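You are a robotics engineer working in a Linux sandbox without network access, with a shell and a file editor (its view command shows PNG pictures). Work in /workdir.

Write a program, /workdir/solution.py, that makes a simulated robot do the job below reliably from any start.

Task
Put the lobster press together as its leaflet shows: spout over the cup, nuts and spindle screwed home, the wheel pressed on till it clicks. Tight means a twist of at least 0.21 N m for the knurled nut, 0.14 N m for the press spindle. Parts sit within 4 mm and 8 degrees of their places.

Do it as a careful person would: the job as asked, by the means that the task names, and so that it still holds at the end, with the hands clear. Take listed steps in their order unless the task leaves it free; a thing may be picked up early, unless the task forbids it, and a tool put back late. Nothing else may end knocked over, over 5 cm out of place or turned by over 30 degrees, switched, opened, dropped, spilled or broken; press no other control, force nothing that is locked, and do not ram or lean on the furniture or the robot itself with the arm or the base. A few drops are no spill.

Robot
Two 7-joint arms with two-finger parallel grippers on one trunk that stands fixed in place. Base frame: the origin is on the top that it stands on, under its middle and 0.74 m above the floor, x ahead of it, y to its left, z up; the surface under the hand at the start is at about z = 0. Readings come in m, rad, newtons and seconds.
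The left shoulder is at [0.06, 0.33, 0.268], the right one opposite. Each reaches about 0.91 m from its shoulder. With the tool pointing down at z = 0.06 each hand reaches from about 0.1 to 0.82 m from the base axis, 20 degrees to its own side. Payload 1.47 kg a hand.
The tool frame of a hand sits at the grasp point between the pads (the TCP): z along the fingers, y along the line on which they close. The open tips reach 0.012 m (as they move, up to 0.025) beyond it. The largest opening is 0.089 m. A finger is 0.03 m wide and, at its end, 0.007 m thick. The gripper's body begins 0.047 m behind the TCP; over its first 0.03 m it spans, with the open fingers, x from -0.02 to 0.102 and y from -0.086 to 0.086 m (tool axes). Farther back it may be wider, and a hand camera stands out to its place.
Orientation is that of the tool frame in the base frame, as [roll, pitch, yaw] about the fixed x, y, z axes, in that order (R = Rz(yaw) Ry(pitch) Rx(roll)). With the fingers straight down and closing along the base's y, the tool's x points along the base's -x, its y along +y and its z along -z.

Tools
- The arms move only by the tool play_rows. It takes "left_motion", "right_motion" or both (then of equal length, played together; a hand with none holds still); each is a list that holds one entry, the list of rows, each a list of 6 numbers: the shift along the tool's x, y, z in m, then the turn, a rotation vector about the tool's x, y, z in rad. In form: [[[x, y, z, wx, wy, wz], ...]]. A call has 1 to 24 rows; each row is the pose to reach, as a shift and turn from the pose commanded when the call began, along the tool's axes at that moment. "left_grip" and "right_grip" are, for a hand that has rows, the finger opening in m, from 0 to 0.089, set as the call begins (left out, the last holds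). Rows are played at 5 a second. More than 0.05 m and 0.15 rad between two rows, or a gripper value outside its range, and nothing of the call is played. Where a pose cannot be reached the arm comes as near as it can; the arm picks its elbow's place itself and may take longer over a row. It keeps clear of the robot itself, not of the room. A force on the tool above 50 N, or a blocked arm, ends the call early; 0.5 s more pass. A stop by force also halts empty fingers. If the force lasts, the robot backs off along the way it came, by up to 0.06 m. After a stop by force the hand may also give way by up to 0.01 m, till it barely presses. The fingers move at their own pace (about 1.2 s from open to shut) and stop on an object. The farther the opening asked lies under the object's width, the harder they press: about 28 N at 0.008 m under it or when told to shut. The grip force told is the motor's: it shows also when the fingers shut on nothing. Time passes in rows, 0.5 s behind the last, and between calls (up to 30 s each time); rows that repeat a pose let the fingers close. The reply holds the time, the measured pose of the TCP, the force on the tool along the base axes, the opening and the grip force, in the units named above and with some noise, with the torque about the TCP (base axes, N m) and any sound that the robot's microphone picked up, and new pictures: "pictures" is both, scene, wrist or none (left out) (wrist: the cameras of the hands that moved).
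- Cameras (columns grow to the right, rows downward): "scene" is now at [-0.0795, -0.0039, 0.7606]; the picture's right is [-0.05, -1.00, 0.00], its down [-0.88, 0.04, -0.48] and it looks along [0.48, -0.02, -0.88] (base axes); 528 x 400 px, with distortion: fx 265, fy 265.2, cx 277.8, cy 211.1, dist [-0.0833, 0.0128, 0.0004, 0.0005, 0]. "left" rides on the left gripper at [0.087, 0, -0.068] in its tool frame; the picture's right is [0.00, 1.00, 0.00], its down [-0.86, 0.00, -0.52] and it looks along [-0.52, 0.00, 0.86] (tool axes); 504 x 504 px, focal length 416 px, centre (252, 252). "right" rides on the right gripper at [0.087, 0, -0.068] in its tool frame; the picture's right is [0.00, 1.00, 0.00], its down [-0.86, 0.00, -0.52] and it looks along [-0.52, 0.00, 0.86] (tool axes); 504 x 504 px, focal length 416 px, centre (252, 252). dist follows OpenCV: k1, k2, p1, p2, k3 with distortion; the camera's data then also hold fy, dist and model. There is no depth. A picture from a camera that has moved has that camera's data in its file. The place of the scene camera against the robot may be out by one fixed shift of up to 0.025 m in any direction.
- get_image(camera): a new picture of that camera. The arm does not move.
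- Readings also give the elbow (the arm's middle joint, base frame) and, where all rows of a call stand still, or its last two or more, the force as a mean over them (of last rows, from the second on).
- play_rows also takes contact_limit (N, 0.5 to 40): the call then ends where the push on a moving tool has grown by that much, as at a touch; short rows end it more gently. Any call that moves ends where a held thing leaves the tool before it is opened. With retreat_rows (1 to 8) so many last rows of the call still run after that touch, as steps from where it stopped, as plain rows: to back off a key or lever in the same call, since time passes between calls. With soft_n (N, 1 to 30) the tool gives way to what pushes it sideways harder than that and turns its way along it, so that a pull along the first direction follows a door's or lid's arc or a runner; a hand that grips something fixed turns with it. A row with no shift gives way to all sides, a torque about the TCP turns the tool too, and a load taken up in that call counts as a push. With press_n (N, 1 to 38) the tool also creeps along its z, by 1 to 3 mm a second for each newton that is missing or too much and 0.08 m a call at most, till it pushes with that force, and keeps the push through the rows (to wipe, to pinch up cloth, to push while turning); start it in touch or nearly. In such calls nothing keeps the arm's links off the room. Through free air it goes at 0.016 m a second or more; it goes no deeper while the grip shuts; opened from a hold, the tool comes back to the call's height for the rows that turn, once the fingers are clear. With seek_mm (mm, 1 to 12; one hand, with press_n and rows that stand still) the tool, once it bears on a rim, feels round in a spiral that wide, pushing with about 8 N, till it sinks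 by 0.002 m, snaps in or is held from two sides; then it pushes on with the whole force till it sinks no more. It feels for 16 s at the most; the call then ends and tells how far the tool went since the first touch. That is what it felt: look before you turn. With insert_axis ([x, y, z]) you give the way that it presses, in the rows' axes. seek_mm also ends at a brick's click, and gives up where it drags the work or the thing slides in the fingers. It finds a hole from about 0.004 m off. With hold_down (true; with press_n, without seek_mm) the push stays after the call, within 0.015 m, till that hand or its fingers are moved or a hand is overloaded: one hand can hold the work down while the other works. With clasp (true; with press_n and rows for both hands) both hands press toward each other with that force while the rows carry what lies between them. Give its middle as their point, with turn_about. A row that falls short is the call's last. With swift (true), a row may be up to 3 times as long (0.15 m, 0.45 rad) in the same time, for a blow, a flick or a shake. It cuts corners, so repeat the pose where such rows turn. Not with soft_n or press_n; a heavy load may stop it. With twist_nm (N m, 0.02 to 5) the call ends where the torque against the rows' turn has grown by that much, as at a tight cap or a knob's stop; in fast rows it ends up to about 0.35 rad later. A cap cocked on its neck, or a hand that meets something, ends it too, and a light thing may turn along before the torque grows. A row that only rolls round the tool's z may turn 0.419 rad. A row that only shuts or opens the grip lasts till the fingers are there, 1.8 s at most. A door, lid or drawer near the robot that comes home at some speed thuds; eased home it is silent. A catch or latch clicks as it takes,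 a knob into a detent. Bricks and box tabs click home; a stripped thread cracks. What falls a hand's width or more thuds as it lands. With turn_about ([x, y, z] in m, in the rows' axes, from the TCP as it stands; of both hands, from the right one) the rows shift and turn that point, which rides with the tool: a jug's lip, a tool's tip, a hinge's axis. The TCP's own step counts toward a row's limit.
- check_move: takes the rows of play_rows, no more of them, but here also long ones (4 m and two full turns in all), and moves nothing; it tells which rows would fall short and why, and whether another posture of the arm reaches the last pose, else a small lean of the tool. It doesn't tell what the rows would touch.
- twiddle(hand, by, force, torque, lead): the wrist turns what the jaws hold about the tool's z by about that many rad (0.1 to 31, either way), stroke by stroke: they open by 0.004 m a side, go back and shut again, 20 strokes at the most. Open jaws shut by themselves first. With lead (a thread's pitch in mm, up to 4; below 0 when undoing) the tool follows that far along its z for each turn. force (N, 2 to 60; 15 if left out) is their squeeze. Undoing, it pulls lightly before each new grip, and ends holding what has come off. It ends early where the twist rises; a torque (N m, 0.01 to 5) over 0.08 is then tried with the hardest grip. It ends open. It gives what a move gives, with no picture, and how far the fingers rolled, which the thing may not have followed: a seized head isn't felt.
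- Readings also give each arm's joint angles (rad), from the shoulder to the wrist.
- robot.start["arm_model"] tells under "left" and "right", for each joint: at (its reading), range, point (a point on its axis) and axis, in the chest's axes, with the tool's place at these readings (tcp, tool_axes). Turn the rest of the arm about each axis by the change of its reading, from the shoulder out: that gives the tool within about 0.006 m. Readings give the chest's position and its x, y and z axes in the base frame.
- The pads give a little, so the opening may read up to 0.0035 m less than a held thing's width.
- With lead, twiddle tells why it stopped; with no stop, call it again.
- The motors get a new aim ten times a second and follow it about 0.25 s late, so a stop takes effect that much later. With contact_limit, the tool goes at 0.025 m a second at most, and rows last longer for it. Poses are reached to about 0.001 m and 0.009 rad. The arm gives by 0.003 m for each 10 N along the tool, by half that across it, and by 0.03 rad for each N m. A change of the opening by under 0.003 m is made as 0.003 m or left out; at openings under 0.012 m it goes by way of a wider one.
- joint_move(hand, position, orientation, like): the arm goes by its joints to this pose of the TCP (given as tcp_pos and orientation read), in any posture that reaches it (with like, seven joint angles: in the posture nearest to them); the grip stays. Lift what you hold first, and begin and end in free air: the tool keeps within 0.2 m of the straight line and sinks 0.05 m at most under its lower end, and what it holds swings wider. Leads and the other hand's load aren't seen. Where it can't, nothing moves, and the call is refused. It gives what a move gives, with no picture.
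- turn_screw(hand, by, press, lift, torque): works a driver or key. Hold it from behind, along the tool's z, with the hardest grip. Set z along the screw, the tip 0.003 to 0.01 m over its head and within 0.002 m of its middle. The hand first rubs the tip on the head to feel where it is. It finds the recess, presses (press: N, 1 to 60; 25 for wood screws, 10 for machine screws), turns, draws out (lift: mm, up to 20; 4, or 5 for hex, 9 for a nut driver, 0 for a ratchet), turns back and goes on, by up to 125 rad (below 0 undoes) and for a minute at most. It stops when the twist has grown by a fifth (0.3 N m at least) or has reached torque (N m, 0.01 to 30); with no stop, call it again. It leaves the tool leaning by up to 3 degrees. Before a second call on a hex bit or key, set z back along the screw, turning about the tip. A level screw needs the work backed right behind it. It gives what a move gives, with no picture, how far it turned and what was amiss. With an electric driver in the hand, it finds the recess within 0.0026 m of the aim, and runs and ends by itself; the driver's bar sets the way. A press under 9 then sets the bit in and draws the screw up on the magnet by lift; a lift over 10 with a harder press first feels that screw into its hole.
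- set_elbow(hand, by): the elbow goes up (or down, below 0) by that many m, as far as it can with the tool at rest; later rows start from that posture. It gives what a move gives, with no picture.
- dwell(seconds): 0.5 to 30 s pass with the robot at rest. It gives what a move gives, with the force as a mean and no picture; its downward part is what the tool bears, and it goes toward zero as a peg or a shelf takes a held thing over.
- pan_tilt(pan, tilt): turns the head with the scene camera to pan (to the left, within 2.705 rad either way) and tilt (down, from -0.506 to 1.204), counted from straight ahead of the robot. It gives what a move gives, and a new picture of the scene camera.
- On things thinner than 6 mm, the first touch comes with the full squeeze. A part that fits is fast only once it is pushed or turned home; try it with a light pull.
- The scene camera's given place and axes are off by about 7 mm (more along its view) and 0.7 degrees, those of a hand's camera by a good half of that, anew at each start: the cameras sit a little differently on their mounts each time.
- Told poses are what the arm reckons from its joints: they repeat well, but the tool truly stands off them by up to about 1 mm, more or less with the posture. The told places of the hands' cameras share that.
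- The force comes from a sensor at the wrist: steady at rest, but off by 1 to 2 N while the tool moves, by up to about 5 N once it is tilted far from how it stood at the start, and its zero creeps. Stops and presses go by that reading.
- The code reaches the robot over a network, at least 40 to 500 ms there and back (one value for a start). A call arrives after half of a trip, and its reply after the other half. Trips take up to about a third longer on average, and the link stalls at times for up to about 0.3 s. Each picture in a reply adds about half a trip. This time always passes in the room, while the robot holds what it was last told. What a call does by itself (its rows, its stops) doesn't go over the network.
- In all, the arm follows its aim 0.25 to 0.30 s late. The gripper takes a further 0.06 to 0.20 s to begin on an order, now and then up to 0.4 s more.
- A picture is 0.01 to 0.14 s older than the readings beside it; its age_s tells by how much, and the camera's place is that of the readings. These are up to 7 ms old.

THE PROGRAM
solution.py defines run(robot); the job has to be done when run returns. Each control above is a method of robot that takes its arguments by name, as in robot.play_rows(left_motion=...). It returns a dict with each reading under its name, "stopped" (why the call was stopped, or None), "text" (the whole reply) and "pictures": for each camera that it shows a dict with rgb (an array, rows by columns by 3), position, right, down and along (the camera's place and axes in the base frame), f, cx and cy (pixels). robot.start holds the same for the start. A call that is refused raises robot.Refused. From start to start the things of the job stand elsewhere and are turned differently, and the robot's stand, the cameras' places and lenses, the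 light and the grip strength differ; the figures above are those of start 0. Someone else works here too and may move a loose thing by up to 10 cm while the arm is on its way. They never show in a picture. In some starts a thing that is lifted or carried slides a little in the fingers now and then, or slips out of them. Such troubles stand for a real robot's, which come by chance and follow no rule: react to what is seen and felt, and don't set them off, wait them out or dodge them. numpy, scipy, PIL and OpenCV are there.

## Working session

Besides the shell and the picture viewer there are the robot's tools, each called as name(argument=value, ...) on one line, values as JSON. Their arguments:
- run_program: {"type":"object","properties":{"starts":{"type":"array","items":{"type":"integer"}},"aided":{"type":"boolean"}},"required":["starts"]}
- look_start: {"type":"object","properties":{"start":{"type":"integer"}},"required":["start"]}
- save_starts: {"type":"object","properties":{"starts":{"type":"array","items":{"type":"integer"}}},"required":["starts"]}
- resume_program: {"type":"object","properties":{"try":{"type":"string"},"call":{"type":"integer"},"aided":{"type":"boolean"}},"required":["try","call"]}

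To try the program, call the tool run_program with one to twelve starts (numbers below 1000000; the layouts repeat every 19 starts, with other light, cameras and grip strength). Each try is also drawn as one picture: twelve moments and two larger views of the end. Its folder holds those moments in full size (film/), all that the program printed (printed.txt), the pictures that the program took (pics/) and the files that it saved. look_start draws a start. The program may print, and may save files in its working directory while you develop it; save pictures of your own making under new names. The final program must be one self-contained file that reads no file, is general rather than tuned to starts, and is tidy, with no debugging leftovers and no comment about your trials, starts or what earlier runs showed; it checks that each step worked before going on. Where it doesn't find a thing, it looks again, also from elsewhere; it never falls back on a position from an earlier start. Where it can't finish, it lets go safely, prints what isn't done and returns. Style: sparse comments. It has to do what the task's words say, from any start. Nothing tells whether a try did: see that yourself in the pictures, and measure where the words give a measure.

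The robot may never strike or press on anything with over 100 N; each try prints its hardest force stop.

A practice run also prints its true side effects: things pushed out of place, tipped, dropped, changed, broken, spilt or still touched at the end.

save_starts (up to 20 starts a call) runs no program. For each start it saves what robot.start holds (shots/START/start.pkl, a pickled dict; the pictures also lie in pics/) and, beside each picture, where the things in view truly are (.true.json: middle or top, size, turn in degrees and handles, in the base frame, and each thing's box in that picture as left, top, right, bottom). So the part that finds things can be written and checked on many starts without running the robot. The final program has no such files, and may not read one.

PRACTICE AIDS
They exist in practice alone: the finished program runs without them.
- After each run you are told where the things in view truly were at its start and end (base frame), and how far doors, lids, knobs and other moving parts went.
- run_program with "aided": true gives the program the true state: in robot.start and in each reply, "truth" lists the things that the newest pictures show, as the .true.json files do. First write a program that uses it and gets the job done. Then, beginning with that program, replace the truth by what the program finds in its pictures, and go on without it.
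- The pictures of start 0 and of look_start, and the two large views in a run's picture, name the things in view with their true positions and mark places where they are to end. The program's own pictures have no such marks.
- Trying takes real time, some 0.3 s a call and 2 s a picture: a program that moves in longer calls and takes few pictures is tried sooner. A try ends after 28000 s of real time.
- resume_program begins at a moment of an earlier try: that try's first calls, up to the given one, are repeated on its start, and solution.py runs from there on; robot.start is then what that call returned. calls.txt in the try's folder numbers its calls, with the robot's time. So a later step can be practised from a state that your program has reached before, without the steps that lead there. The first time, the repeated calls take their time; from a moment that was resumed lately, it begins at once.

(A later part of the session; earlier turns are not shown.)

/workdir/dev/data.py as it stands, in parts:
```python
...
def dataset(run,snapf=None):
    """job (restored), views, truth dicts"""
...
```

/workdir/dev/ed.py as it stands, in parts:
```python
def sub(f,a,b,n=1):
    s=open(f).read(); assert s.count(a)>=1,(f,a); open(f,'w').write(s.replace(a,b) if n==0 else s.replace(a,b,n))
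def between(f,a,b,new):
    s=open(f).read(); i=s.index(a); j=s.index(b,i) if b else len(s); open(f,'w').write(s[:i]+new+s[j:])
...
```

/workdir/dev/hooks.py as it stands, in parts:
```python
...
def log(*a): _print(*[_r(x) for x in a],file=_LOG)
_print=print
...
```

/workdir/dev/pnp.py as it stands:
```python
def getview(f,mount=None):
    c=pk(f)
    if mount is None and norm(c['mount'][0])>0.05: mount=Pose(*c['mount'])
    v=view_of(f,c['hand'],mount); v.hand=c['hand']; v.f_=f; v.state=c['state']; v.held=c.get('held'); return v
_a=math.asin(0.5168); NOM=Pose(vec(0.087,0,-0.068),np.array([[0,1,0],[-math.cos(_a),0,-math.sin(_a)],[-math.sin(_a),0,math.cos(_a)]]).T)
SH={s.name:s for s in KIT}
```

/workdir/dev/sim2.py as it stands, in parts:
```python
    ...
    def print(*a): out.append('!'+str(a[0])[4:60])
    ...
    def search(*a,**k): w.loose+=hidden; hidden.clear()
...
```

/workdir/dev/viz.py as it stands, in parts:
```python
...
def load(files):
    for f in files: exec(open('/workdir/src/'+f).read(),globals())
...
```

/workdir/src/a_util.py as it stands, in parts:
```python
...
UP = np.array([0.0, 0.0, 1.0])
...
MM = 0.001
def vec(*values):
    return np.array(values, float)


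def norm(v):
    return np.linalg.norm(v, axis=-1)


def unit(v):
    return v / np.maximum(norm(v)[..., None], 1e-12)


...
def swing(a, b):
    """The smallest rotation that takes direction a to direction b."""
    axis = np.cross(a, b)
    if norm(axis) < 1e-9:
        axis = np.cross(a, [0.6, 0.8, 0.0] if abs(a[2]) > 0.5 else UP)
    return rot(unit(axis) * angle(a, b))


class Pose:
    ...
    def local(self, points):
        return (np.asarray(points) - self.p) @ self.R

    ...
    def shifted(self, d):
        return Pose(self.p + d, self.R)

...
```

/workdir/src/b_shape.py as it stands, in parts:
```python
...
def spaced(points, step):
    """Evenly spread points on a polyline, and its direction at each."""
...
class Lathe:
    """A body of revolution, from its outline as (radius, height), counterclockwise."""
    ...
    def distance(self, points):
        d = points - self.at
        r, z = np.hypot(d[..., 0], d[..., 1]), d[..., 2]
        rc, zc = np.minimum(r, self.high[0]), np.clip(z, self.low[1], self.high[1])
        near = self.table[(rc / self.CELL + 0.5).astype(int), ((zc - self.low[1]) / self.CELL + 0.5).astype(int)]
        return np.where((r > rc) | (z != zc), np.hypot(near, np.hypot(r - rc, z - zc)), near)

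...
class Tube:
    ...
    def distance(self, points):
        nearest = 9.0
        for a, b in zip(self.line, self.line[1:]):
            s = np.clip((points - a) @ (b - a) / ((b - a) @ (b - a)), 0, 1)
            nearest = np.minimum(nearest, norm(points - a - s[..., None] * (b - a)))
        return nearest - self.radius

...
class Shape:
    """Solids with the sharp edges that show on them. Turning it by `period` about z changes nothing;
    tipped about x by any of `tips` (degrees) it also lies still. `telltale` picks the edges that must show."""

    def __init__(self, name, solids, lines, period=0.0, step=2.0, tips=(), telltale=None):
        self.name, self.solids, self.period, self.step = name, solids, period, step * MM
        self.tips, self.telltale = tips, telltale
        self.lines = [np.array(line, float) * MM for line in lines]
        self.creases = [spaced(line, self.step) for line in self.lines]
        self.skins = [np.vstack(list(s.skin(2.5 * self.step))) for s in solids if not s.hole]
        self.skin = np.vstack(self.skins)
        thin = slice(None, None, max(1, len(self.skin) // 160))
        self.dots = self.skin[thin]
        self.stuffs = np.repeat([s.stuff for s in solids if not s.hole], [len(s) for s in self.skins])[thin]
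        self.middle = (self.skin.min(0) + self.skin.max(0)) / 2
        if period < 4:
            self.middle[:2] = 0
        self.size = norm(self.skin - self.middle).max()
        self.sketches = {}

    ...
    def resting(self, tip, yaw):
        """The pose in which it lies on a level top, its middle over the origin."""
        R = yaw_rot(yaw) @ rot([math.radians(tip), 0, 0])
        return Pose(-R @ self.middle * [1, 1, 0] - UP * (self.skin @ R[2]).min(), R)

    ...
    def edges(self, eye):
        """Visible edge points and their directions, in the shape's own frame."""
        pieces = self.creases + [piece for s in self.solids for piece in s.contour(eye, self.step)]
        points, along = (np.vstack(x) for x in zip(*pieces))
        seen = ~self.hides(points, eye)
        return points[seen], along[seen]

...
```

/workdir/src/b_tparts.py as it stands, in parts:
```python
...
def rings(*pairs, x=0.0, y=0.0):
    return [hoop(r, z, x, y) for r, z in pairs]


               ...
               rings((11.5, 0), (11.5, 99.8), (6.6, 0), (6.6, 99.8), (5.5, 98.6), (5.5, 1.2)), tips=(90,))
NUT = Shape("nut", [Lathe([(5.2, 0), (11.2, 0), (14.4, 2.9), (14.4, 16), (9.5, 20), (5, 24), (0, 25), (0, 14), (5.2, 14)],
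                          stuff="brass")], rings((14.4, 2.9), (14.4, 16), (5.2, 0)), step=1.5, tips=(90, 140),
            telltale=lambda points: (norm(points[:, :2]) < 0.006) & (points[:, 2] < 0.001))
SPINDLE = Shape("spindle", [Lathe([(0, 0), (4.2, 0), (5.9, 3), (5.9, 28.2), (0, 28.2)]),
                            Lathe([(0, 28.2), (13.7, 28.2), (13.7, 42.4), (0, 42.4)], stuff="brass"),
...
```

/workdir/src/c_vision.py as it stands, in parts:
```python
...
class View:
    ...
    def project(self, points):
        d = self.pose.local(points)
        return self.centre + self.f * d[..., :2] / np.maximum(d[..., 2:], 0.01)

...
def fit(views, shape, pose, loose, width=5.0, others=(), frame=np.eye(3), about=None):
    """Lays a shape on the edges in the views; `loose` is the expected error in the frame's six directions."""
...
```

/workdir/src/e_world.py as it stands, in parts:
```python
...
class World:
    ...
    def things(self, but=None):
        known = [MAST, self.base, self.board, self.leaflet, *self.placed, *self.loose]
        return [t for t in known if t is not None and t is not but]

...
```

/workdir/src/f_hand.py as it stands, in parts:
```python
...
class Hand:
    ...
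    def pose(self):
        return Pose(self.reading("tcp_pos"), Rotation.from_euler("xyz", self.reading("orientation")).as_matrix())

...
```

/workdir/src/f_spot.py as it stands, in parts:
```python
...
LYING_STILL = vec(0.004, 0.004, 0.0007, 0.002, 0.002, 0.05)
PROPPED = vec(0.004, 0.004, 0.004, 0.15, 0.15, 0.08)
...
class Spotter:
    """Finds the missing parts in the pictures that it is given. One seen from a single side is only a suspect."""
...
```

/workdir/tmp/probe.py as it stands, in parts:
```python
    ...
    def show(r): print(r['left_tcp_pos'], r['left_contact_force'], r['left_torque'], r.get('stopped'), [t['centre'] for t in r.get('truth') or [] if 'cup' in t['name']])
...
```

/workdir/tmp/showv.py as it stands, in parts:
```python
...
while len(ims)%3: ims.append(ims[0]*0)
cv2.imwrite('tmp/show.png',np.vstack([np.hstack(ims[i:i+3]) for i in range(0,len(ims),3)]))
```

```bash
cd /workdir && cat src/a_util.py src/e_world.py src/d_kin.py; cat dev/drop.py; cat dev/ed.py; cat dev/offline.py
```

```text
"""Assembles the lobster press with two arms, guided by the hand cameras and by touch."""
import copy
import itertools
import math
from contextlib import contextmanager, suppress
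from functools import cache, cached_property

import cv2
import numpy as np
from scipy.spatial.distance import cdist
from scipy.spatial.transform import Rotation

HANDS = ("left", "right")
UP = np.array([0.0, 0.0, 1.0])
DOWN = np.diag([-1.0, 1.0, -1.0])
MM = 0.001


def vec(*values):
    return np.array(values, float)


def norm(v):
    return np.linalg.norm(v, axis=-1)


def unit(v):
    return v / np.maximum(norm(v)[..., None], 1e-12)


def rot(w):
    return Rotation.from_rotvec(w).as_matrix()


def rotvec(R):
    return Rotation.from_matrix(R).as_rotvec()


def yaw_rot(a):
    return rot(UP * a)


def heading(a):
    return vec(math.cos(a), math.sin(a), 0.0)


def wrap(a):
    return (a + math.pi) % math.tau - math.pi


def angle(a, b):
    return math.atan2(norm(np.cross(a, b)), a @ b)


def swing(a, b):
    """The smallest rotation that takes direction a to direction b."""
    axis = np.cross(a, b)
    if norm(axis) < 1e-9:
        axis = np.cross(a, [0.6, 0.8, 0.0] if abs(a[2]) > 0.5 else UP)
    return rot(unit(axis) * angle(a, b))


class Pose:
    def __init__(self, p=(0, 0, 0), R=np.eye(3)):
        self.p, self.R = np.array(p, float), np.array(R, float)

    def __matmul__(self, other):
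        return Pose(self.p + self.R @ other.p, self.R @ other.R)

    def __call__(self, points):
        return np.asarray(points) @ self.R.T + self.p

    def local(self, points):
        return (np.asarray(points) - self.p) @ self.R

    def inv(self):
        return Pose(-self.p @ self.R, self.R.T)

    def shifted(self, d):
        return Pose(self.p + d, self.R)

    def raised(self, dz):
        return self.shifted(UP * dz)

    def turned(self, R, about=None):
        about = self.p if about is None else about
        return Pose(about + R @ (self.p - about), R @ self.R)

    def toward(self, other, s):
        return Pose(self.p + s * (other.p - self.p), rot(s * rotvec(other.R @ self.R.T)) @ self.R)

    def gap_to(self, other):
        return norm(other.p - self.p), norm(rotvec(other.R @ self.R.T))

    @property
    def axis(self):
        return self.R[:, 2]

    @property
    def yaw(self):
        return math.atan2(self.R[1, 0], self.R[0, 0])


def tool_down(yaw, lean=0.0):
    """Fingers down with the camera facing along yaw; lean swings the tips toward that heading."""
    return yaw_rot(yaw) @ rot([0, -lean, 0]) @ DOWN



# ---------------------------------------------------------------- what is where

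CAMERA = vec(0.087, 0, -0.068)
MAST = Thing(Shape("mast", [Lathe([(0, 0), (57, 0), (57, 100), (0, 100)]), Block((-100, -26, 75), (86, 26, 125)),
                            Tube([(0, 0, 110), (-100, 0, 560), (-100, 0, 760)], 40)], [], math.tau, 8), Pose())
# The room as seen from the press, which is fixed to the bench: side wall, back wall, end of the bench.
SIDE_WALL, BACK_WALL, BENCH_END = -0.595, 0.36, 0.62
BENCH_FRONT = -0.08


class Balls:
    def __init__(self, centres, radii):
        self.centres, self.radii = centres, radii

    def __add__(self, other):
        return Balls(np.concatenate([self.centres, other.centres], -2), np.r_[self.radii, other.radii])

    def at(self, *poses):
        return Balls(np.array([pose(self.centres) for pose in poses]), self.radii)

    def on(self, p, R):
        return Balls(self.centres @ R.transpose(0, 2, 1) + p[:, None], self.radii)

    def distance(self, points):
        apart = cdist(points.reshape(-1, 3), self.centres.reshape(-1, 3)) - self.radii
        return apart.min(1).reshape(points.shape[:-1])

    def lowest(self):
        return (self.centres[..., 2] - self.radii).min(-1)

    def hides(self, points, eye):
        way, offsets = points - eye, self.centres.reshape(-1, 3) - eye
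        s = np.clip(way @ offsets.T / (norm(way) ** 2)[:, None], 0, 1)
        return (norm(s[..., None] * way[:, None] - offsets) < self.radii).any(1)


def gripper_balls(gap, fingers=True):
    half, tip = gap / 2 / MM, tip_depth(gap) / MM
    out, back = (np.interp(gap, [0, 0.032, 0.089], v) for v in ([54, 68, 88], [-40, -47, -68]))
    side = [(0, out - 10, back - 3, 14), (0, (out + 30) / 2, (back - 93) / 2, 14), (5, 11, -69, 23), (5, 32, -69, 23),
            (3, 22, -100, 35), (0, 17, -130, 40), (-44, 9, -96, 19), (-44, 9, -112, 19), (0, 12, -172, 44)]
    side += [(x, half + 12, tip - 48, 12) for x in (-5, 5)] + [(0, (half + out) / 2, (tip + back - 51) / 2, 13)]
    if fingers:
        side += [(x, half + 3.25, tip - z, 3.3) for x in (-12.7, -6.3, 0, 6.3, 12.7) for z in (3.3, 9, 16, 24, 33)]
        side += [(x, half + 7.5, tip - z, 6) for x in (-3, 3) for z in (17, 28, 39)]
    side = np.array(side)
    balls = np.vstack([side, side * [1, -1, 1, 1], [(94, 0, -83, 24), (68, 0, -101, 11), (52, 0, -112, 11)]]) * MM
    return Balls(balls[:, :3], balls[:, 3])


class World:
    def __init__(self):
        self.base = self.board = self.leaflet = None
        self.loose, self.placed = [], []
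        self.doubt = 0.03

    def things(self, but=None):
        known = [MAST, self.base, self.board, self.leaflet, *self.placed, *self.loose]
        return [t for t in known if t is not None and t is not but]

    def missing(self, shape):
        return KIT[shape] - sum(t.shape is shape for t in self.loose + self.placed)

    def walls(self, points):
        x, y, z = np.moveaxis(self.base.pose.local(points), -1, 0)
        beyond = np.maximum(np.maximum(BENCH_END - y, z - 0.3), 0.14 - points[..., 0])
        return np.minimum(np.minimum(y - SIDE_WALL, BACK_WALL - x), beyond)

    def floor(self, points):
        """The height of the top under each point; NaN off the bench."""
        height = np.zeros(len(points))
        for thing in (self.board, self.base):
            if thing is not None:
                plate = thing.shape.solids[0]
                height[plate.distance(thing.pose.local(points * [1, 1, 0] + 0.005 * UP)) < 0] = plate.high[2]
        y = self.base.pose.local(points)[:, 1]
        return np.where((self.walls(points) > 0.01) & (y < BENCH_END) & (points[:, 0] > BENCH_FRONT), height, np.nan)

    def clearance(self, balls, but=None):
        """How far each set of balls stays from everything except the table top, up to 4 cm."""
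        points, radii = balls.centres, np.broadcast_to(balls.radii, balls.centres.shape[:-1])
        room = np.minimum(self.walls(points) - 0.012 - self.doubt - radii, 0.04)
        for thing in self.things(but):
            near = norm(points - thing.middle) < thing.shape.size + radii + 0.04
            if near.any():
                spare = 0.006 if thing.shape is LEAFLET else 0.0
                room[near] = np.minimum(room[near], thing.distance(points[near]) - radii[near] - spare)
        return room.min(-1)

# ---------------------------------------------------------------- arms

# Link, place at zero joint angles (from the foot of the right arm) and radius, in mm.
LINK_BALLS = np.array([
    (0, 0, 0, 40, 50), (0, 0, 0, 105, 50), (0, 0, 0, 170, 50), (0, 0, 0, 268, 52), (0, 0, 45, 268, 50),
    (1, 0, 80, 268, 53), (1, 0, 80, 330, 53), (1, 0, 80, 385, 53), (1, 0, 0, 385, 52),
    (2, 0, 0, 450, 48), (2, 12, 10, 510, 48), (2, 45, 15, 561, 52), (2, 52, -30, 561, 45),
    (3, 52, -80, 561, 48), (3, 15, -60, 605, 46), (3, -25, -40, 640, 46), (3, -25, 0, 650, 50),
    (3, -25, 0, 710, 48), (4, -25, 0, 765, 48), (4, -25, -45, 830, 39), (4, -25, -60, 903, 43),
    (5, -25, 0, 903, 45), (5, -101, 0, 895, 50), (5, -101, 0, 950, 43)], float)
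TRUNK_BALLS = slice(0, 9)
WRIST_BALLS = slice(21, 24)


class Arm:
    def __init__(self, model, chest):
        self.limits = np.array(model["range"])
        self.axes, self.points = unit(np.array(model["axis"])), np.array(model["point"]) + chest
        R, t = self.frames(-np.array([model["at"]]))
        R, t = R[0], t[0]
        self.axes = np.einsum("jab,jb->ja", R, self.axes)
        self.points = np.einsum("jab,jb->ja", R, self.points) + t
        self.zero = Pose(t[6], R[6]) @ Pose(model["tcp"] + chest, np.array(model["tool_axes"]).T)
        self.foot = self.points[0] * [1, 1, 0]
        self.side = np.sign(self.foot[1])
        self.link = LINK_BALLS[:, 0].astype(int)
        self.centres = LINK_BALLS[:, 1:4] * [MM, -self.side * MM, MM] + self.foot
        self.radii = LINK_BALLS[:, 4] * MM

    def frames(self, q):
        """Each link's displacement from its place at zero angles, for a batch of postures."""
        turns = rot((q[:, :, None] * self.axes).reshape(-1, 3)).reshape(-1, 7, 3, 3)
        shifts = self.points - np.einsum("njab,jb->nja", turns, self.points)
        for j in range(1, 7):
            shifts[:, j] = shifts[:, j - 1] + np.einsum("nab,nb->na", turns[:, j - 1], shifts[:, j])
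            turns[:, j] = turns[:, j - 1] @ turns[:, j]
        return turns, shifts

    def tools(self, q):
        R, t = self.frames(q)
        return R[:, 6] @ self.zero.p + t[:, 6], R[:, 6] @ self.zero.R

    def tool(self, q):
        p, R = self.tools(q[None])
        return Pose(p[0], R[0])

    def balls(self, q):
        R, t = self.frames(q)
        return np.einsum("nkab,kb->nka", R[:, self.link], self.centres) + t[:, self.link]

    def solve(self, pose, seeds, hold_elbow=False, rounds=12):
        """Damped least squares from each seed; returns the postures and which of them are valid."""
        q = np.array(seeds, float)
        for i in range(rounds + 1):
            R, t = self.frames(q)
            p = R[:, 6] @ self.zero.p + t[:, 6]
            miss = np.c_[pose.p - p, 0.3 * rotvec(pose.R @ (R[:, 6] @ self.zero.R).transpose(0, 2, 1))]
            if i == rounds or norm(miss).max() < 2e-5:
                break
            axes = np.einsum("njab,jb->nja", R, self.axes)
            points = np.einsum("njab,jb->nja", R, self.points) + t
            J = np.concatenate([np.cross(axes, p[:, None] - points), 0.3 * axes], 2)
            if hold_elbow:
                J[:, 2] = 0
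            H = J.transpose(0, 2, 1) @ J + np.eye(6) * (1e-5 + 0.02 * norm(miss) ** 2)[:, None, None]
            step = (J @ np.linalg.solve(H, miss[:, :, None]))[:, :, 0]
            q += step / np.maximum(1, np.abs(step).max(1) / 0.6)[:, None]
        if hold_elbow:
            q[:, 0::2] = wrap(q[:, 0::2])
        return q, (norm(miss) < 3e-4) & (self.slack(q) > 0.03)

    def slack(self, q):
        return np.minimum(q - self.limits[:, 0], self.limits[:, 1] - q).min(-1)

    def postures(self, pose):
        """Elbow-up postures that reach the pose, spread over the elbow's swing."""
        swings = np.arange(-1.6, 1.61, 0.2)
        d = pose.p - 0.25 * pose.axis - self.foot
        bearing = -self.side * math.atan2(d[1], d[0])
        seeds = np.tile(vec(0, -0.4, 0, 2.1, 0, 1.4, 0), (len(swings), 1))
        if norm(d[:2]) > 0.5:
            seeds[:, [1, 3]] = 0.5, 1.4
        seeds[:, 2], seeds[:, 0] = swings, bearing - swings
        x = np.einsum("nab,a->nb", self.tools(seeds)[1], pose.R[:, 0])
        seeds[:, 6] = np.arctan2(x[:, 1], x[:, 0]) * (self.axes[6] @ self.zero.axis)
        q, good = self.solve(pose, seeds, hold_elbow=True, rounds=20)
        return q[good]

    def follow(self, q, poses):
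        """From q on, the postures that straight moves through the poses lead to, as far as the arm gets."""
        path = [q]
        for pose in poses:
            found, good = self.solve(pose, path[-1:])
            if not good[0]:
                break
            path.append(found[0])


def run(robot):
    job = Job(robot); job.survey(); w = job.world; rng = np.random.default_rng(int(abs(w.base.pose.p[1]) * 1e6)); dead = set()
    def truth(shape):
        return [(t['centre'], t.get('tilt')) for t in job.link.state.get('truth') or [] if _TN.get(t['name']) == shape.name]
    for shape in (POT, BRIDGE, BASKET, POT, CUP, BRIDGE, POT, CUP, BRIDGE):
        for attempt in range(4):
            if shape in dead: break
            with job.recovering(shape.name):
                job.tidy_up()
                part = next((t for t in w.loose if t.shape is shape), None)
                if part is None:
                    log('DEAD not found', shape.name); dead.add(shape); break
                step = next(s for s in STEPS if s.shape is shape)
                snap(job)
                plan = job.planner.plan(part, w.base.pose @ step.rest, step.lead) if part.tilt < 0.3 else None
                if plan is None:
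                    plan = job.planner.staging(part) or job.planner.unblocking(part)
                    if plan is None:
                        log('DEAD no plan', shape.name, part.tilt, part.middle); dead.add(shape); break
                    log('== stage', plan.part.shape.name, plan.hand.name, part.tilt, '->', Thing(shape, plan.goal).tilt, '#', _c[0])
                    job.shift(plan); plan.hand.look(); log('STAGED', shape.name, truth(shape)); continue
                log('== take', shape.name, plan.hand.name, '#', _c[0]); job.take(plan); hand = plan.hand
                dz = rng.uniform(0.0, 0.15)
                hand.move(hand.pose.raised(dz), step=0.036)
                way = unit((w.base.pose.p - hand.pose.p) * [1, 1, 0]) * rng.uniform(0, 0.04) * (dz > 0.08)
                near = hand.pose(hand.held.middle); hand.held = None
                hand.play(glide(hand.pose, hand.pose.shifted(way + 0.03 * UP)), grip=hand.gap + 0.005)
                hand.move(hand.pose.raised(0.03)); job.link.call('dwell', seconds=1.5)
                job.link.call('get_image', camera='scene'); t0 = truth(shape)
                job.eyes.search(near, 0.12, upset=[shape], limit=8)
                found = next((t for t in w.loose if t.shape is shape), None)
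                log('DROPPED', shape.name, 'from', round(dz + 0.04, 2), 'true', truth(shape) or t0, 'found', found and (_r(found.middle), round(math.degrees(found.tilt)), _r(found.score)))
                break
    job.withdraw()
def sub(f,a,b,n=1):
    s=open(f).read(); assert s.count(a)>=1,(f,a); open(f,'w').write(s.replace(a,b) if n==0 else s.replace(a,b,n))
def between(f,a,b,new):
    s=open(f).read(); i=s.index(a); j=s.index(b,i) if b else len(s); open(f,'w').write(s[:i]+new+s[j:])
A,B,T,C,D,W,F,S,G,H,J=['/workdir/src/'+n+'.py' for n in 'a_util b_shape b_tparts c_vision d_kin e_world f_hand f_spot g_eyes h_grasp j_job'.split()]
import base64
exec(open('/workdir/dev/hooks.py').read().replace("open('log.txt','a',buffering=1)","sys.stdout").replace("def print(*a)","def _noprint(*a)"))
class Fake:
    class Refused(Exception): pass
    def __init__(s,start,state=None):
        s.start=pk(f'/workdir/shots/{start}/start.pkl'); s.pics=s.start['pictures']
        if state: s.start.update(state)
    def get_image(s,camera): return {'pictures':s.pics}
def offline(snapf,start,viewf=None):
    r=Fake(start%19,viewf and pk(viewf)['state']); return restore(r,base64.b64encode(open(snapf,'rb').read()))
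```

```bash
cd /workdir && cat > tmp/slips.py <<'E'
import glob,re,pickle,os
TN={'juice pot':'pot','strainer basket':'basket','press ram':'ram','sauce cup':'cup','column foot':'foot','fluted column':'column','press bridge':'bridge','knurled nut':'nut','press spindle':'spindle','hand wheel':'wheel'}
import numpy as np
runs=0
for d in sorted(glob.glob('runs/0*_start*')):
    f=d+'/log.txt'
    if not os.path.exists(f): continue
    L=open(f).read().split('\n')
    if not any('== wheel' in l or '== nut' in l for l in L): 
        if not any('slipped' in l for l in L): continue
    runs+=1
    for i,l in enumerate(L):
        m=re.match(r'!! The (\w+): slipped.*# (\d+)',l)
        if m:
            s=next((x for x in L[i:i+8] if 'search views' in x),None)
            if not s: print(d,l,'no search'); continue
            a,b=map(int,re.search(r'views (\d+) (\d+)',s).groups())
            mm=re.search(r"\[\('(\w+)', \[([^\]]*)\], ([\d.]+), ([\d.]+)",s)
            est=mm and np.array(eval('['+mm.group(2)+']')); tr=None
            try:
                T=[t for n in range(a,b+1) for t in pickle.load(open(f'{d}/v{n:03d}.pkl','rb')).get('truth') or [] if TN.get(t['name'])==m.group(1)]
                if est is not None and T: tr=min(T,key=lambda t:np.linalg.norm(np.array(t['centre'])*1000-est))
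            except Exception as e: pass
            print(d[5:],m.group(1),'#',m.group(2),'views',a,b,'est',est,mm and round(float(mm.group(3))*57.3),mm and mm.group(4),'true',tr and (tr['centre'],tr.get('tilt')))
print(runs)
E
python tmp/slips.py
```

```text
021_start16 foot # 141 views 33 34 est [392.9 152.3  16. ] 90 0.73 true ([0.392, 0.153, 0.016], 90)
021_start16 spindle # 338 views 65 66 est [ 496.6 -278.3   28.6] 0 0.829 true ([0.497, -0.278, 0.029], 0)
021_start8 cup # 85 views 23 24 est [148.7 299.4  24.6] 104 0.654 true ([0.194, 0.277, 0.016], 0)
023_start5 wheel # 455 views 73 74 est [ 489.5 -579.8   18.6] 13 0.813 true ([0.49, -0.579, 0.02], 13)
024_start10 basket # 95 views 21 22 est [458.5 448.9  39.7] 0 0.82 true ([0.459, 0.45, 0.041], 0)
024_start14 foot # 166 views 31 32 est [ 536.8 -400.4    8.6] 0 0.804 true ([0.537, -0.401, 0.009], 180)
024_start14 wheel # 394 views 66 67 est [ 392.5 -230.    21.5] 0 0.683 true ([0.394, -0.231, 0.022], 0)
024_start7 ram # 130 views 29 30 est [534.8 418.3  25.3] 104 0.725 true ([0.533, 0.418, 0.025], 104)
024_start8 bridge # 262 views 48 49 est [ 146.8 -256.2    8.6] 0 0.788 true ([0.147, -0.257, 0.009], 0)
024_start8 nut # 351 views 61 62 est [ 245.1 -328.8   11.8] 0 0.809 true ([0.245, -0.329, 0.013], 0)
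027_start18 ram # 112 views 24 25 est [ 76.4 118.6  49.4] 0 0.707 true ([0.077, 0.119, 0.049], 0)
027_start43 ram # 111 views 25 26 est [ 226.9 -121.5   49.9] 0 0.656 true ([0.227, -0.121, 0.049], 0)
027_start43 wheel # 429 views 75 76 est [ 488.1 -579.1    9.7] 167 0.749 true ([0.491, -0.578, 0.02], 13)
027_start51 column # 234 views 45 46 est [ 444.8 -138.5   57.6] 0 0.791 true ([0.445, -0.138, 0.058], 0)
027_start56 foot # 161 views 31 32 est [ 617.  -368.8    9.1] 0 0.824 true ([0.616, -0.369, 0.009], 0)
027_start56 bridge # 249 views 47 48 est [ 212.3 -453.8   13.5] 3 0.846 true ([0.212, -0.454, 0.014], 3)
027_start7 column # 342 views 73 74 est [ 446.4 -292.    57.9] 0 0.74 true ([0.446, -0.292, 0.058], 0)
028_start60 ram # 110 views 24 25 est [291.2 280.3  49.2] 0 0.765 true ([0.292, 0.28, 0.049], 0)
028_start60 ram # 129 views 28 29 est [214.2 333.   25.1] 104 0.743 true ([0.215, 0.333, 0.025], 104)
028_start60 spindle # 403 views 69 70 est [ 181.8 -204.4   28.6] 0 0.826 true ([0.182, -0.205, 0.029], 0)
028_start65 ram # 139 views 28 29 est [202.6 283.5  24.7] 104 0.705 true ([0.203, 0.284, 0.025], 104)
028_start65 foot # 212 views 40 41 est [495.5 298.    9. ] 0 0.78 true ([0.495, 0.297, 0.011], 6)
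028_start67 basket # 134 views 30 31 est [501.8  89.7  42.8] 89 0.657 true ([0.5, 0.09, 0.041], 90)
028_start71 column # 189 views 36 37 est [395.1 -79.5  58.2] 0 0.703 true ([0.396, -0.079, 0.058], 0)
028_start71 nut # 319 views 57 62 est [ 155.1 -373.9   12.3] 0 0.795 true ([0.155, -0.374, 0.013], 0)
028_start74 basket # 92 views 21 22 est [568.2 333.8  41.9] 89 0.689 true ([0.568, 0.334, 0.041], 90)
029_start10 basket # 91 views 21 22 est [479.2 458.5  40.2] 0 0.808 true ([0.48, 0.459, 0.041], 0)
029_start7 bridge # 66 views 16 17 est [ 302.  -452.3   15.8] 4 0.887 true ([0.302, -0.452, 0.015], 4)
029_start7 bridge # 85 views 20 21 est [ 286.1 -451.2   14.3] 13 0.828 true ([0.284, -0.45, 0.016], 4)
031_start69 ram # 129 views 29 30 est [211.9 342.5  49.2] 0 0.744 true ([0.212, 0.342, 0.049], 0)
031_start69 foot # 201 views 41 42 est [ 270.3 -309.    17. ] 0 0.812 true ([0.27, -0.309, 0.017], 0)
031_start74 nut # 303 views 54 55 est [ 244.1 -126.5   21.2] 149 0.664 true ([0.242, -0.126, 0.02], 135)
031_start84 foot # 44 views 12 13 est [280.3 -33.9  12.1] 19 0.805 true ([0.282, -0.035, 0.014], 158)
034_start104 foot # 174 views 33 34 est [474.  354.   15.5] 90 0.79 true ([0.474, 0.354, 0.016], 90)
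034_start104 nut # 285 views 53 54 est [133.4 -96.5  12.2] 0 0.812 true ([0.133, -0.096, 0.013], 0)
034_start104 wheel # 427 views 72 73 est [ 494.8 -238.8   14.8] 179 0.78 true ([0.495, -0.239, 0.014], 180)
034_start108 nut # 352 views 62 63 est [415.4 -21.2  15.9] 30 0.681 true ([0.414, -0.019, 0.012], 134)
034_start98 foot # 174 views 36 37 est [222.5 -74.9   9.5] 0 0.806 true ([0.222, -0.073, 0.009], 0)
034_start98 column # 240 views 48 49 est [ 446.  -188.8   58.2] 0 0.715 true ([0.446, -0.189, 0.058], 0)
70
```

```bash
cd /workdir && cat dev/all.py dev/aid.py | head -60; cat > tmp/t60.py <<'E'
exec(open('/workdir/dev/data.py').read())
job,views,truth=dataset('034_start108','/workdir/runs/034_start108/s359.pkl')
V={v.n:v for v in views}; w=job.world
w.loose=[t for t in w.loose if t.shape is not NUT]
sp=Spotter(w)
c=vec(0.4145,-0.0195,0.012)
for ns in ([62,63],[64],[65],[66],[74],[87],[88],[101],[64,65,66]):
    vs=[V[n] for n in ns]; out=[]
    for tip in (0,30,46,90,134):
        best=None
        for yaw in np.arange(12)*math.pi/6:
            p=NUT.resting(tip,yaw).shifted(c*[1,1,0])
            f=fit(vs,NUT,p,PROPPED if tip in(30,46) else LYING_STILL,6,w.things())
            if best is None or f.evidence>best.evidence: best=f
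        out.append((round(math.degrees(best.tilt)),round(best.score,2),round(best.evidence,1),np.round(best.pose.axis,1).tolist()))
    _print(ns,*out)
E
python tmp/t60.py 2>&1 | tail -12
```

```text
exec(open('/workdir/dev/viz.py').read())
for _f in sorted(glob.glob('/workdir/src/*.py')): exec(compile(open(_f).read(),_f,'exec'),globals())
TN={'juice pot':'pot','strainer basket':'basket','press ram':'ram','sauce cup':'cup','column foot':'foot','fluted column':'column','press bridge':'bridge','knurled nut':'nut','press spindle':'spindle','hand wheel':'wheel','lobster press leaflet':'leaflet','parts board':'board'}
def truth_of(i):
    seen={}
    for c in ['scene','left','right']:
        for t in json.load(open(f'/workdir/shots/{i}/pics/000_{c}.true.json'))['things']: seen[(t['name'],tuple(t['centre']))]=t
    return list(seen.values())

TN={'juice pot':POT,'strainer basket':BASKET,'press ram':RAM,'sauce cup':CUP,'column foot':FOOT,'fluted column':COLUMN,'press bridge':BRIDGE,'knurled nut':NUT,'press spindle':SPINDLE,'hand wheel':WHEEL,'parts board':BOARD}
def from_truth(t):
    sh=TN[t['name']]; yaw=math.radians(t['yaw'])+(-math.pi/2 if sh is POT else math.pi/2 if sh is BOARD else 0)
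    p=vec(*t['centre'][:2],t['foot_top_z'][0])
    if sh is POT: p-=0.015*heading(yaw)
    return Thing(sh,Pose(p,yaw_rot(yaw)))
def setup_old(robot):
    link=Link(robot); world=World(); hands=[Hand(n,link,world) for n in HANDS]
    hands[0].other,hands[1].other=hands[1],hands[0]
    return link,world,hands,Eyes(link,world,hands),Planner(world,hands)
[62, 63] (0, np.float64(0.49), np.float64(5.4), [-0.0, 0.0, 1.0]) (31, np.float64(0.7), np.float64(26.9), [-0.2, -0.5, 0.9]) (43, np.float64(0.71), np.float64(28.6), [-0.4, -0.6, 0.7]) (90, np.float64(0.35), np.float64(13.0), [-0.0, 1.0, -0.0]) (134, np.float64(0.34), np.float64(20.0), [0.4, 0.6, -0.7])
[64] (0, np.float64(0.41), np.float64(-2.6), [-0.0, 0.0, 1.0]) (34, np.float64(0.63), np.float64(16.3), [-0.0, -0.6, 0.8]) (40, np.float64(0.61), np.float64(14.4), [-0.2, -0.6, 0.8]) (90, np.float64(0.51), np.float64(7.3), [0.0, -1.0, 0.0]) (134, np.float64(0.52), np.float64(9.2), [-0.6, 0.3, -0.7])
[65] (0, np.float64(0.39), np.float64(-5.8), [-0.0, -0.0, 1.0]) (25, np.float64(0.57), np.float64(13.0), [-0.4, -0.1, 0.9]) (56, np.float64(0.57), np.float64(11.2), [0.0, -0.8, 0.6]) (90, np.float64(0.53), np.float64(9.2), [0.1, -1.0, -0.0]) (134, np.float64(0.5), np.float64(7.7), [-0.6, 0.3, -0.7])
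[66] (0, np.float64(0.42), np.float64(-2.2), [-0.0, -0.0, 1.0]) (28, np.float64(0.55), np.float64(11.8), [-0.4, -0.2, 0.9]) (41, np.float64(0.55), np.float64(11.1), [-0.3, -0.6, 0.8]) (90, np.float64(0.62), np.float64(18.6), [-0.8, -0.6, 0.0]) (134, np.float64(0.49), np.float64(5.5), [-0.6, 0.3, -0.7])
[74] (0, np.float64(0.38), np.float64(-6.0), [0.0, -0.0, 1.0]) (39, np.float64(0.49), np.float64(4.8), [-0.3, -0.5, 0.8]) (44, np.float64(0.53), np.float64(9.8), [-0.5, -0.5, 0.7]) (90, np.float64(0.51), np.float64(6.7), [0.1, -1.0, 0.0]) (134, np.float64(0.49), np.float64(5.7), [-0.6, 0.3, -0.7])
[87] (0, np.float64(0.45), np.float64(0.6), [-0.0, -0.0, 1.0]) (35, np.float64(0.7), np.float64(21.6), [0.2, -0.5, 0.8]) (41, np.float64(0.7), np.float64(22.6), [0.2, -0.6, 0.8]) (90, np.float64(0.32), np.float64(-5.4), [-0.0, 1.0, 0.0]) (134, np.float64(0.53), np.float64(10.4), [-0.6, 0.3, -0.7])
[88] (0, np.float64(0.29), np.float64(-16.7), [0.0, -0.0, 1.0]) (41, np.float64(0.52), np.float64(7.9), [0.1, -0.6, 0.8]) (57, np.float64(0.63), np.float64(15.5), [0.3, -0.8, 0.5]) (90, np.float64(0.47), np.float64(2.8), [-0.5, -0.9, 0.0]) (134, np.float64(0.47), np.float64(3.2), [-0.7, 0.0, -0.7])
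[101] (0, np.float64(0.31), np.float64(-13.5), [0.0, -0.0, 1.0]) (37, np.float64(0.48), np.float64(4.3), [-0.3, -0.5, 0.8]) (48, np.float64(0.52), np.float64(8.1), [-0.4, -0.6, 0.7]) (90, np.float64(0.35), np.float64(3.3), [-0.1, 1.0, 0.0]) (134, np.float64(0.46), np.float64(2.7), [-0.6, 0.3, -0.7])
[64, 65, 66] (0, np.float64(0.4), np.float64(-15.9), [-0.0, -0.0, 1.0]) (41, np.float64(0.52), np.float64(16.9), [-0.1, -0.6, 0.8]) (50, np.float64(0.53), np.float64(20.9), [0.0, -0.8, 0.6]) (90, np.float64(0.52), np.float64(22.4), [0.1, -1.0, 0.0]) (134, np.float64(0.48), np.float64(13.1), [-0.6, 0.3, -0.7])
```

```bash
cd /workdir && cat dev/viz.py | head -50; cat > tmp/t61.py <<'E'
exec(open('/workdir/dev/data.py').read())
job,views,truth=dataset('034_start108','/workdir/runs/034_start108/s359.pkl')
V={v.n:v for v in views}; w=job.world
w.loose=[t for t in w.loose if t.shape is not NUT]
c=vec(0.4145,-0.0195,0.012)
ns=[64,66,87,88,101,74]; vs=[V[n] for n in ns]
ax=unit(vec(-0.65,0.3,-0.7)); R=swing(UP,ax); p=Pose(c-R@NUT.middle,R)
f=fit(vs,NUT,p,PROPPED,6,w.things()); _print(f.pose.axis,f.middle,f.score,f.scores)
def crop(v,t,draw=True):
    uv=v.project(t.middle); s=int(0.022*v.f/norm(t.middle-v.pose.p)); k=380/(2*s)
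    M=np.array([[k,0,-(uv[0]-s)*k],[0,k,-(uv[1]-s)*k]]); im=cv2.warpAffine(v.rgb,M,(380,380),flags=cv2.INTER_CUBIC)[...,::-1].copy()
    if draw:
        for q in v.project(t.pose(t.shape.edges(t.pose.local(v.pose.p))[0])): cv2.circle(im,tuple(int(x) for x in M@[*q,1]),1,(255,255,0),-1)
    return im
cv2.imwrite('tmp/show.png',np.vstack([np.hstack([crop(v,f) for v in vs[:4]]),np.hstack([crop(v,f,False) for v in vs[:4]])]))
E
python tmp/t61.py 2>&1 | tail -12
```

```text
import pickle,time,sys,json,glob,os
def load(files):
    for f in files: exec(open('/workdir/src/'+f).read(),globals())
def pk(f): return pickle.load(open(f,'rb'))
def view_of(f,hand,mount=None):
    c=pk(f); s=c['state']
    tool=Pose(s[hand+'_tcp_pos'],Rotation.from_euler('xyz',s[hand+'_orientation']).as_matrix())
    mount=mount or tool.inv()@told_pose(c); v=View(c,tool@mount); v.mount_on(tool,mount,s[hand+'_finger_gap']); v.told=told_pose(c); v.cover=[]; v.truth=c.get('truth'); return v
def overlay(v,things,sc=2,crop=None,size=400,mask=False,gamma=0.8):
    if crop is not None:
        uv=v.project(crop.pose(crop.shape.skin)); c=(uv.min(0)+uv.max(0))/2; half=min(np.ptp(uv,axis=0).max()*0.6+6,252)
        sc=size/2/half; M=np.array([[-sc,0,size/2+sc*c[0]],[0,-sc,size/2+sc*c[1]]]); dim=(size,size)
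    else:
        h,w=v.rgb.shape[:2]; dim=(int(w*sc),int(h*sc))
        M=np.array([[-sc,0,dim[0]-sc/2],[0,-sc,dim[1]-sc/2]]) if v.tool is not None else np.array([[sc,0,0],[0,sc,0.]])
    src=(255*(v.rgb[:,:,::-1]/255.)**gamma).astype(np.uint8)
    if mask: src[v.free==0]=src[v.free==0]//2+np.array([80,0,0],np.uint8)
    im=cv2.warpAffine(src,M,dim,flags=cv2.INTER_CUBIC)
    for t in things:
        tr=Trace(v,t.shape,t.pose,3)
        if not len(tr.uv): continue
        s=tr.support(t.pose); U=tr.uv@M[:,:2].T+M[:,2]
        for p,q in zip(U,s): cv2.circle(im,(int(p[0]*16),int(p[1]*16)),14,(0,255,0) if q>0.4 else (0,0,255),-1,cv2.LINE_AA,4)
        cv2.putText(im,f'{t.shape.name} {t.score:.2f}',(3,14) if crop is not None else tuple(U.min(0).astype(int)),0,0.45,(255,255,0),1)
    return im
def montage(ims,ncol,name='tmp/a.png'):
    ims=list(ims); H=max(i.shape[0] for i in ims); W=max(i.shape[1] for i in ims)
    ims=[cv2.copyMakeBorder(i,0,H-i.shape[0],0,W-i.shape[1],0) for i in ims]
    while len(ims)%ncol: ims.append(ims[0]*0)
    cv2.imwrite('/workdir/'+name,np.vstack([np.hstack(ims[i:i+ncol]) for i in range(0,len(ims),ncol)]))
[-0.64417775  0.299988   -0.70359238] [ 0.4146365  -0.01951133  0.01270909] 0.47126154806926296 [0.49526761 0.42636792 0.50381896 0.4494652  0.43722736 0.4765319 ]
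```

View /workdir/tmp/show.png

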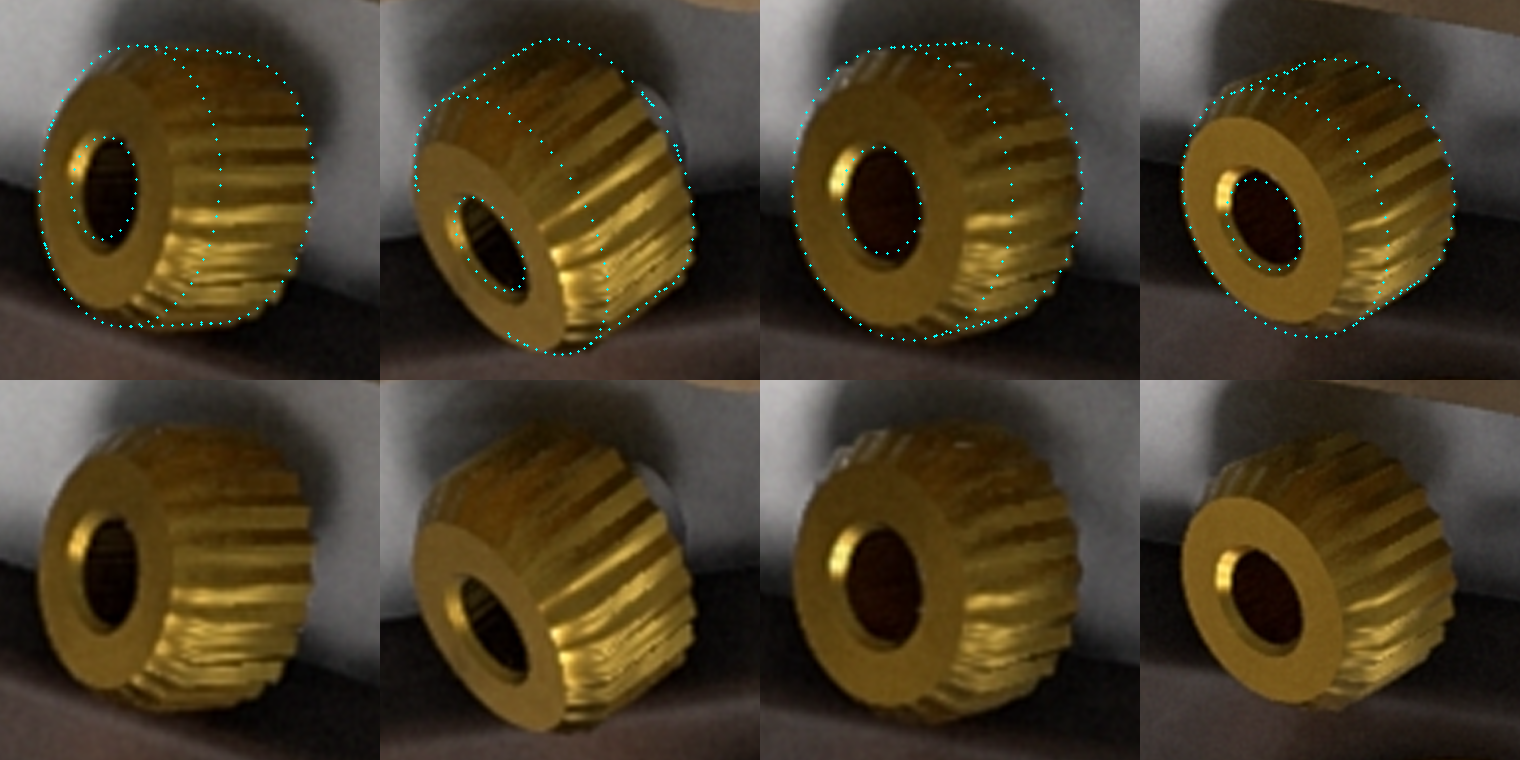

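```bash
cd /workdir && cp -r src tmp/src_bak8 && python - <<'E'
exec(open('dev/ed.py').read())
sub(B,'''    """Solids with the sharp edges that show on them. Turning it by `period` about z changes nothing;
    tipped about x by any of `tips` (degrees) it also lies still. `telltale` picks the edges that must show."""

    def __init__(self, name, solids, lines, period=0.0, step=2.0, tips=(), telltale=None):''','''    """Solids with the sharp edges that show on them, and blunt ones that show only against the background.
    Turning it by `period` about z changes nothing; tipped about x by any of `tips` (degrees) it also lies still.
    `telltale` picks the edges that must show."""

    def __init__(self, name, solids, lines, period=0.0, step=2.0, tips=(), telltale=None, blunt=()):''')
sub(B,'''        self.creases = [spaced(line, self.step) for line in self.lines]
''','''        self.creases = [spaced(line, self.step) for line in self.lines]
        self.blunt = [spaced(line * MM, self.step) for line in blunt]
''')
sub(B,'''        points, along = (np.vstack(x) for x in zip(*pieces))
''','''        for points, along in self.blunt:
            outermost = self.distance(points + 1.5 * MM * unit(points - eye)) > -0.35 * MM
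            pieces.append((points[outermost], along[outermost]))
        points, along = (np.vstack(x) for x in zip(*pieces))
''')
between(T,'NUT = Shape(','SPINDLE = ','''NUT = Shape("nut", [Lathe([(5.9, 0), (11, 0), (14.4, 2.9), (14.4, 16), (9.5, 20), (5, 24), (0, 25), (0, 14), (4.8, 14),
                           (4.8, 1)], stuff="brass")], rings((14.4, 16), (11, 0), (4.8, 1)), step=1.5, tips=(90, 135),
            telltale=lambda points: (norm(points[:, :2]) < 0.006) & (points[:, 2] < 0.002), blunt=rings((14.4, 2.9)))
''')
E
python tmp/t61.py; python tmp/t60.py | sed 's/np.float64//g'
```

```text
[-0.65631372  0.27912034 -0.70095944] [ 0.41471316 -0.01976378  0.01278022] 0.5716853108797669 [0.61186603 0.55246707 0.48395939 0.55951128 0.57497101 0.61241711]
[62, 63] (0, (0.49), (5.4), [-0.0, 0.0, 1.0]) (31, (0.7), (26.6), [-0.2, -0.5, 0.9]) (43, (0.71), (28.6), [-0.4, -0.6, 0.7]) (90, (0.57), (14.5), [0.0, -1.0, 0.0]) (134, (0.68), (33.9), [-0.6, 0.3, -0.7])
[64] (0, (0.41), (-2.6), [-0.0, 0.0, 1.0]) (33, (0.63), (16.3), [-0.0, -0.6, 0.8]) (40, (0.61), (14.4), [-0.2, -0.6, 0.8]) (90, (0.52), (8.7), [0.0, -1.0, 0.0]) (134, (0.66), (29.7), [-0.6, 0.3, -0.7])
[65] (0, (0.39), (-5.8), [-0.0, -0.0, 1.0]) (25, (0.57), (13.0), [-0.4, -0.1, 0.9]) (56, (0.57), (11.2), [0.0, -0.8, 0.6]) (90, (0.53), (9.2), [0.1, -1.0, -0.0]) (134, (0.65), (29.3), [-0.7, 0.3, -0.7])
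[66] (0, (0.42), (-2.2), [-0.0, -0.0, 1.0]) (28, (0.55), (11.3), [-0.4, -0.2, 0.9]) (41, (0.55), (11.1), [-0.3, -0.6, 0.8]) (90, (0.64), (22.9), [-0.8, -0.6, 0.0]) (134, (0.65), (28.9), [-0.7, 0.3, -0.7])
[74] (0, (0.34), (-11.8), [0.0, -0.0, 1.0]) (38, (0.49), (4.7), [-0.4, -0.5, 0.8]) (44, (0.53), (9.8), [-0.5, -0.5, 0.7]) (90, (0.51), (6.7), [0.1, -1.0, 0.0]) (134, (0.67), (31.9), [-0.7, 0.3, -0.7])
[87] (0, (0.45), (0.6), [-0.0, -0.0, 1.0]) (35, (0.7), (21.5), [0.2, -0.5, 0.8]) (41, (0.7), (22.6), [0.2, -0.6, 0.8]) (90, (0.4), (-4.4), [0.5, -0.9, 0.0]) (134, (0.5), (8.4), [0.6, 0.4, -0.7])
[88] (0, (0.31), (-16.2), [0.0, 0.0, 1.0]) (41, (0.52), (8.1), [0.1, -0.6, 0.8]) (57, (0.63), (15.5), [0.3, -0.8, 0.5]) (90, (0.47), (2.8), [-0.5, -0.9, 0.0]) (134, (0.61), (25.7), [-0.7, 0.3, -0.7])
[101] (0, (0.29), (-16.6), [0.0, -0.0, 1.0]) (37, (0.48), (4.1), [-0.3, -0.5, 0.8]) (48, (0.52), (8.1), [-0.4, -0.6, 0.7]) (90, (0.43), (-1.7), [-0.4, -0.9, 0.0]) (134, (0.62), (24.8), [-0.7, 0.3, -0.7])
[64, 65, 66] (0, (0.4), (-15.9), [-0.0, -0.0, 1.0]) (41, (0.52), (17.1), [-0.1, -0.6, 0.8]) (50, (0.53), (20.9), [0.0, -0.8, 0.6]) (90, (0.52), (22.3), [0.1, -1.0, 0.0]) (134, (0.67), (93.2), [-0.7, 0.3, -0.7])
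```

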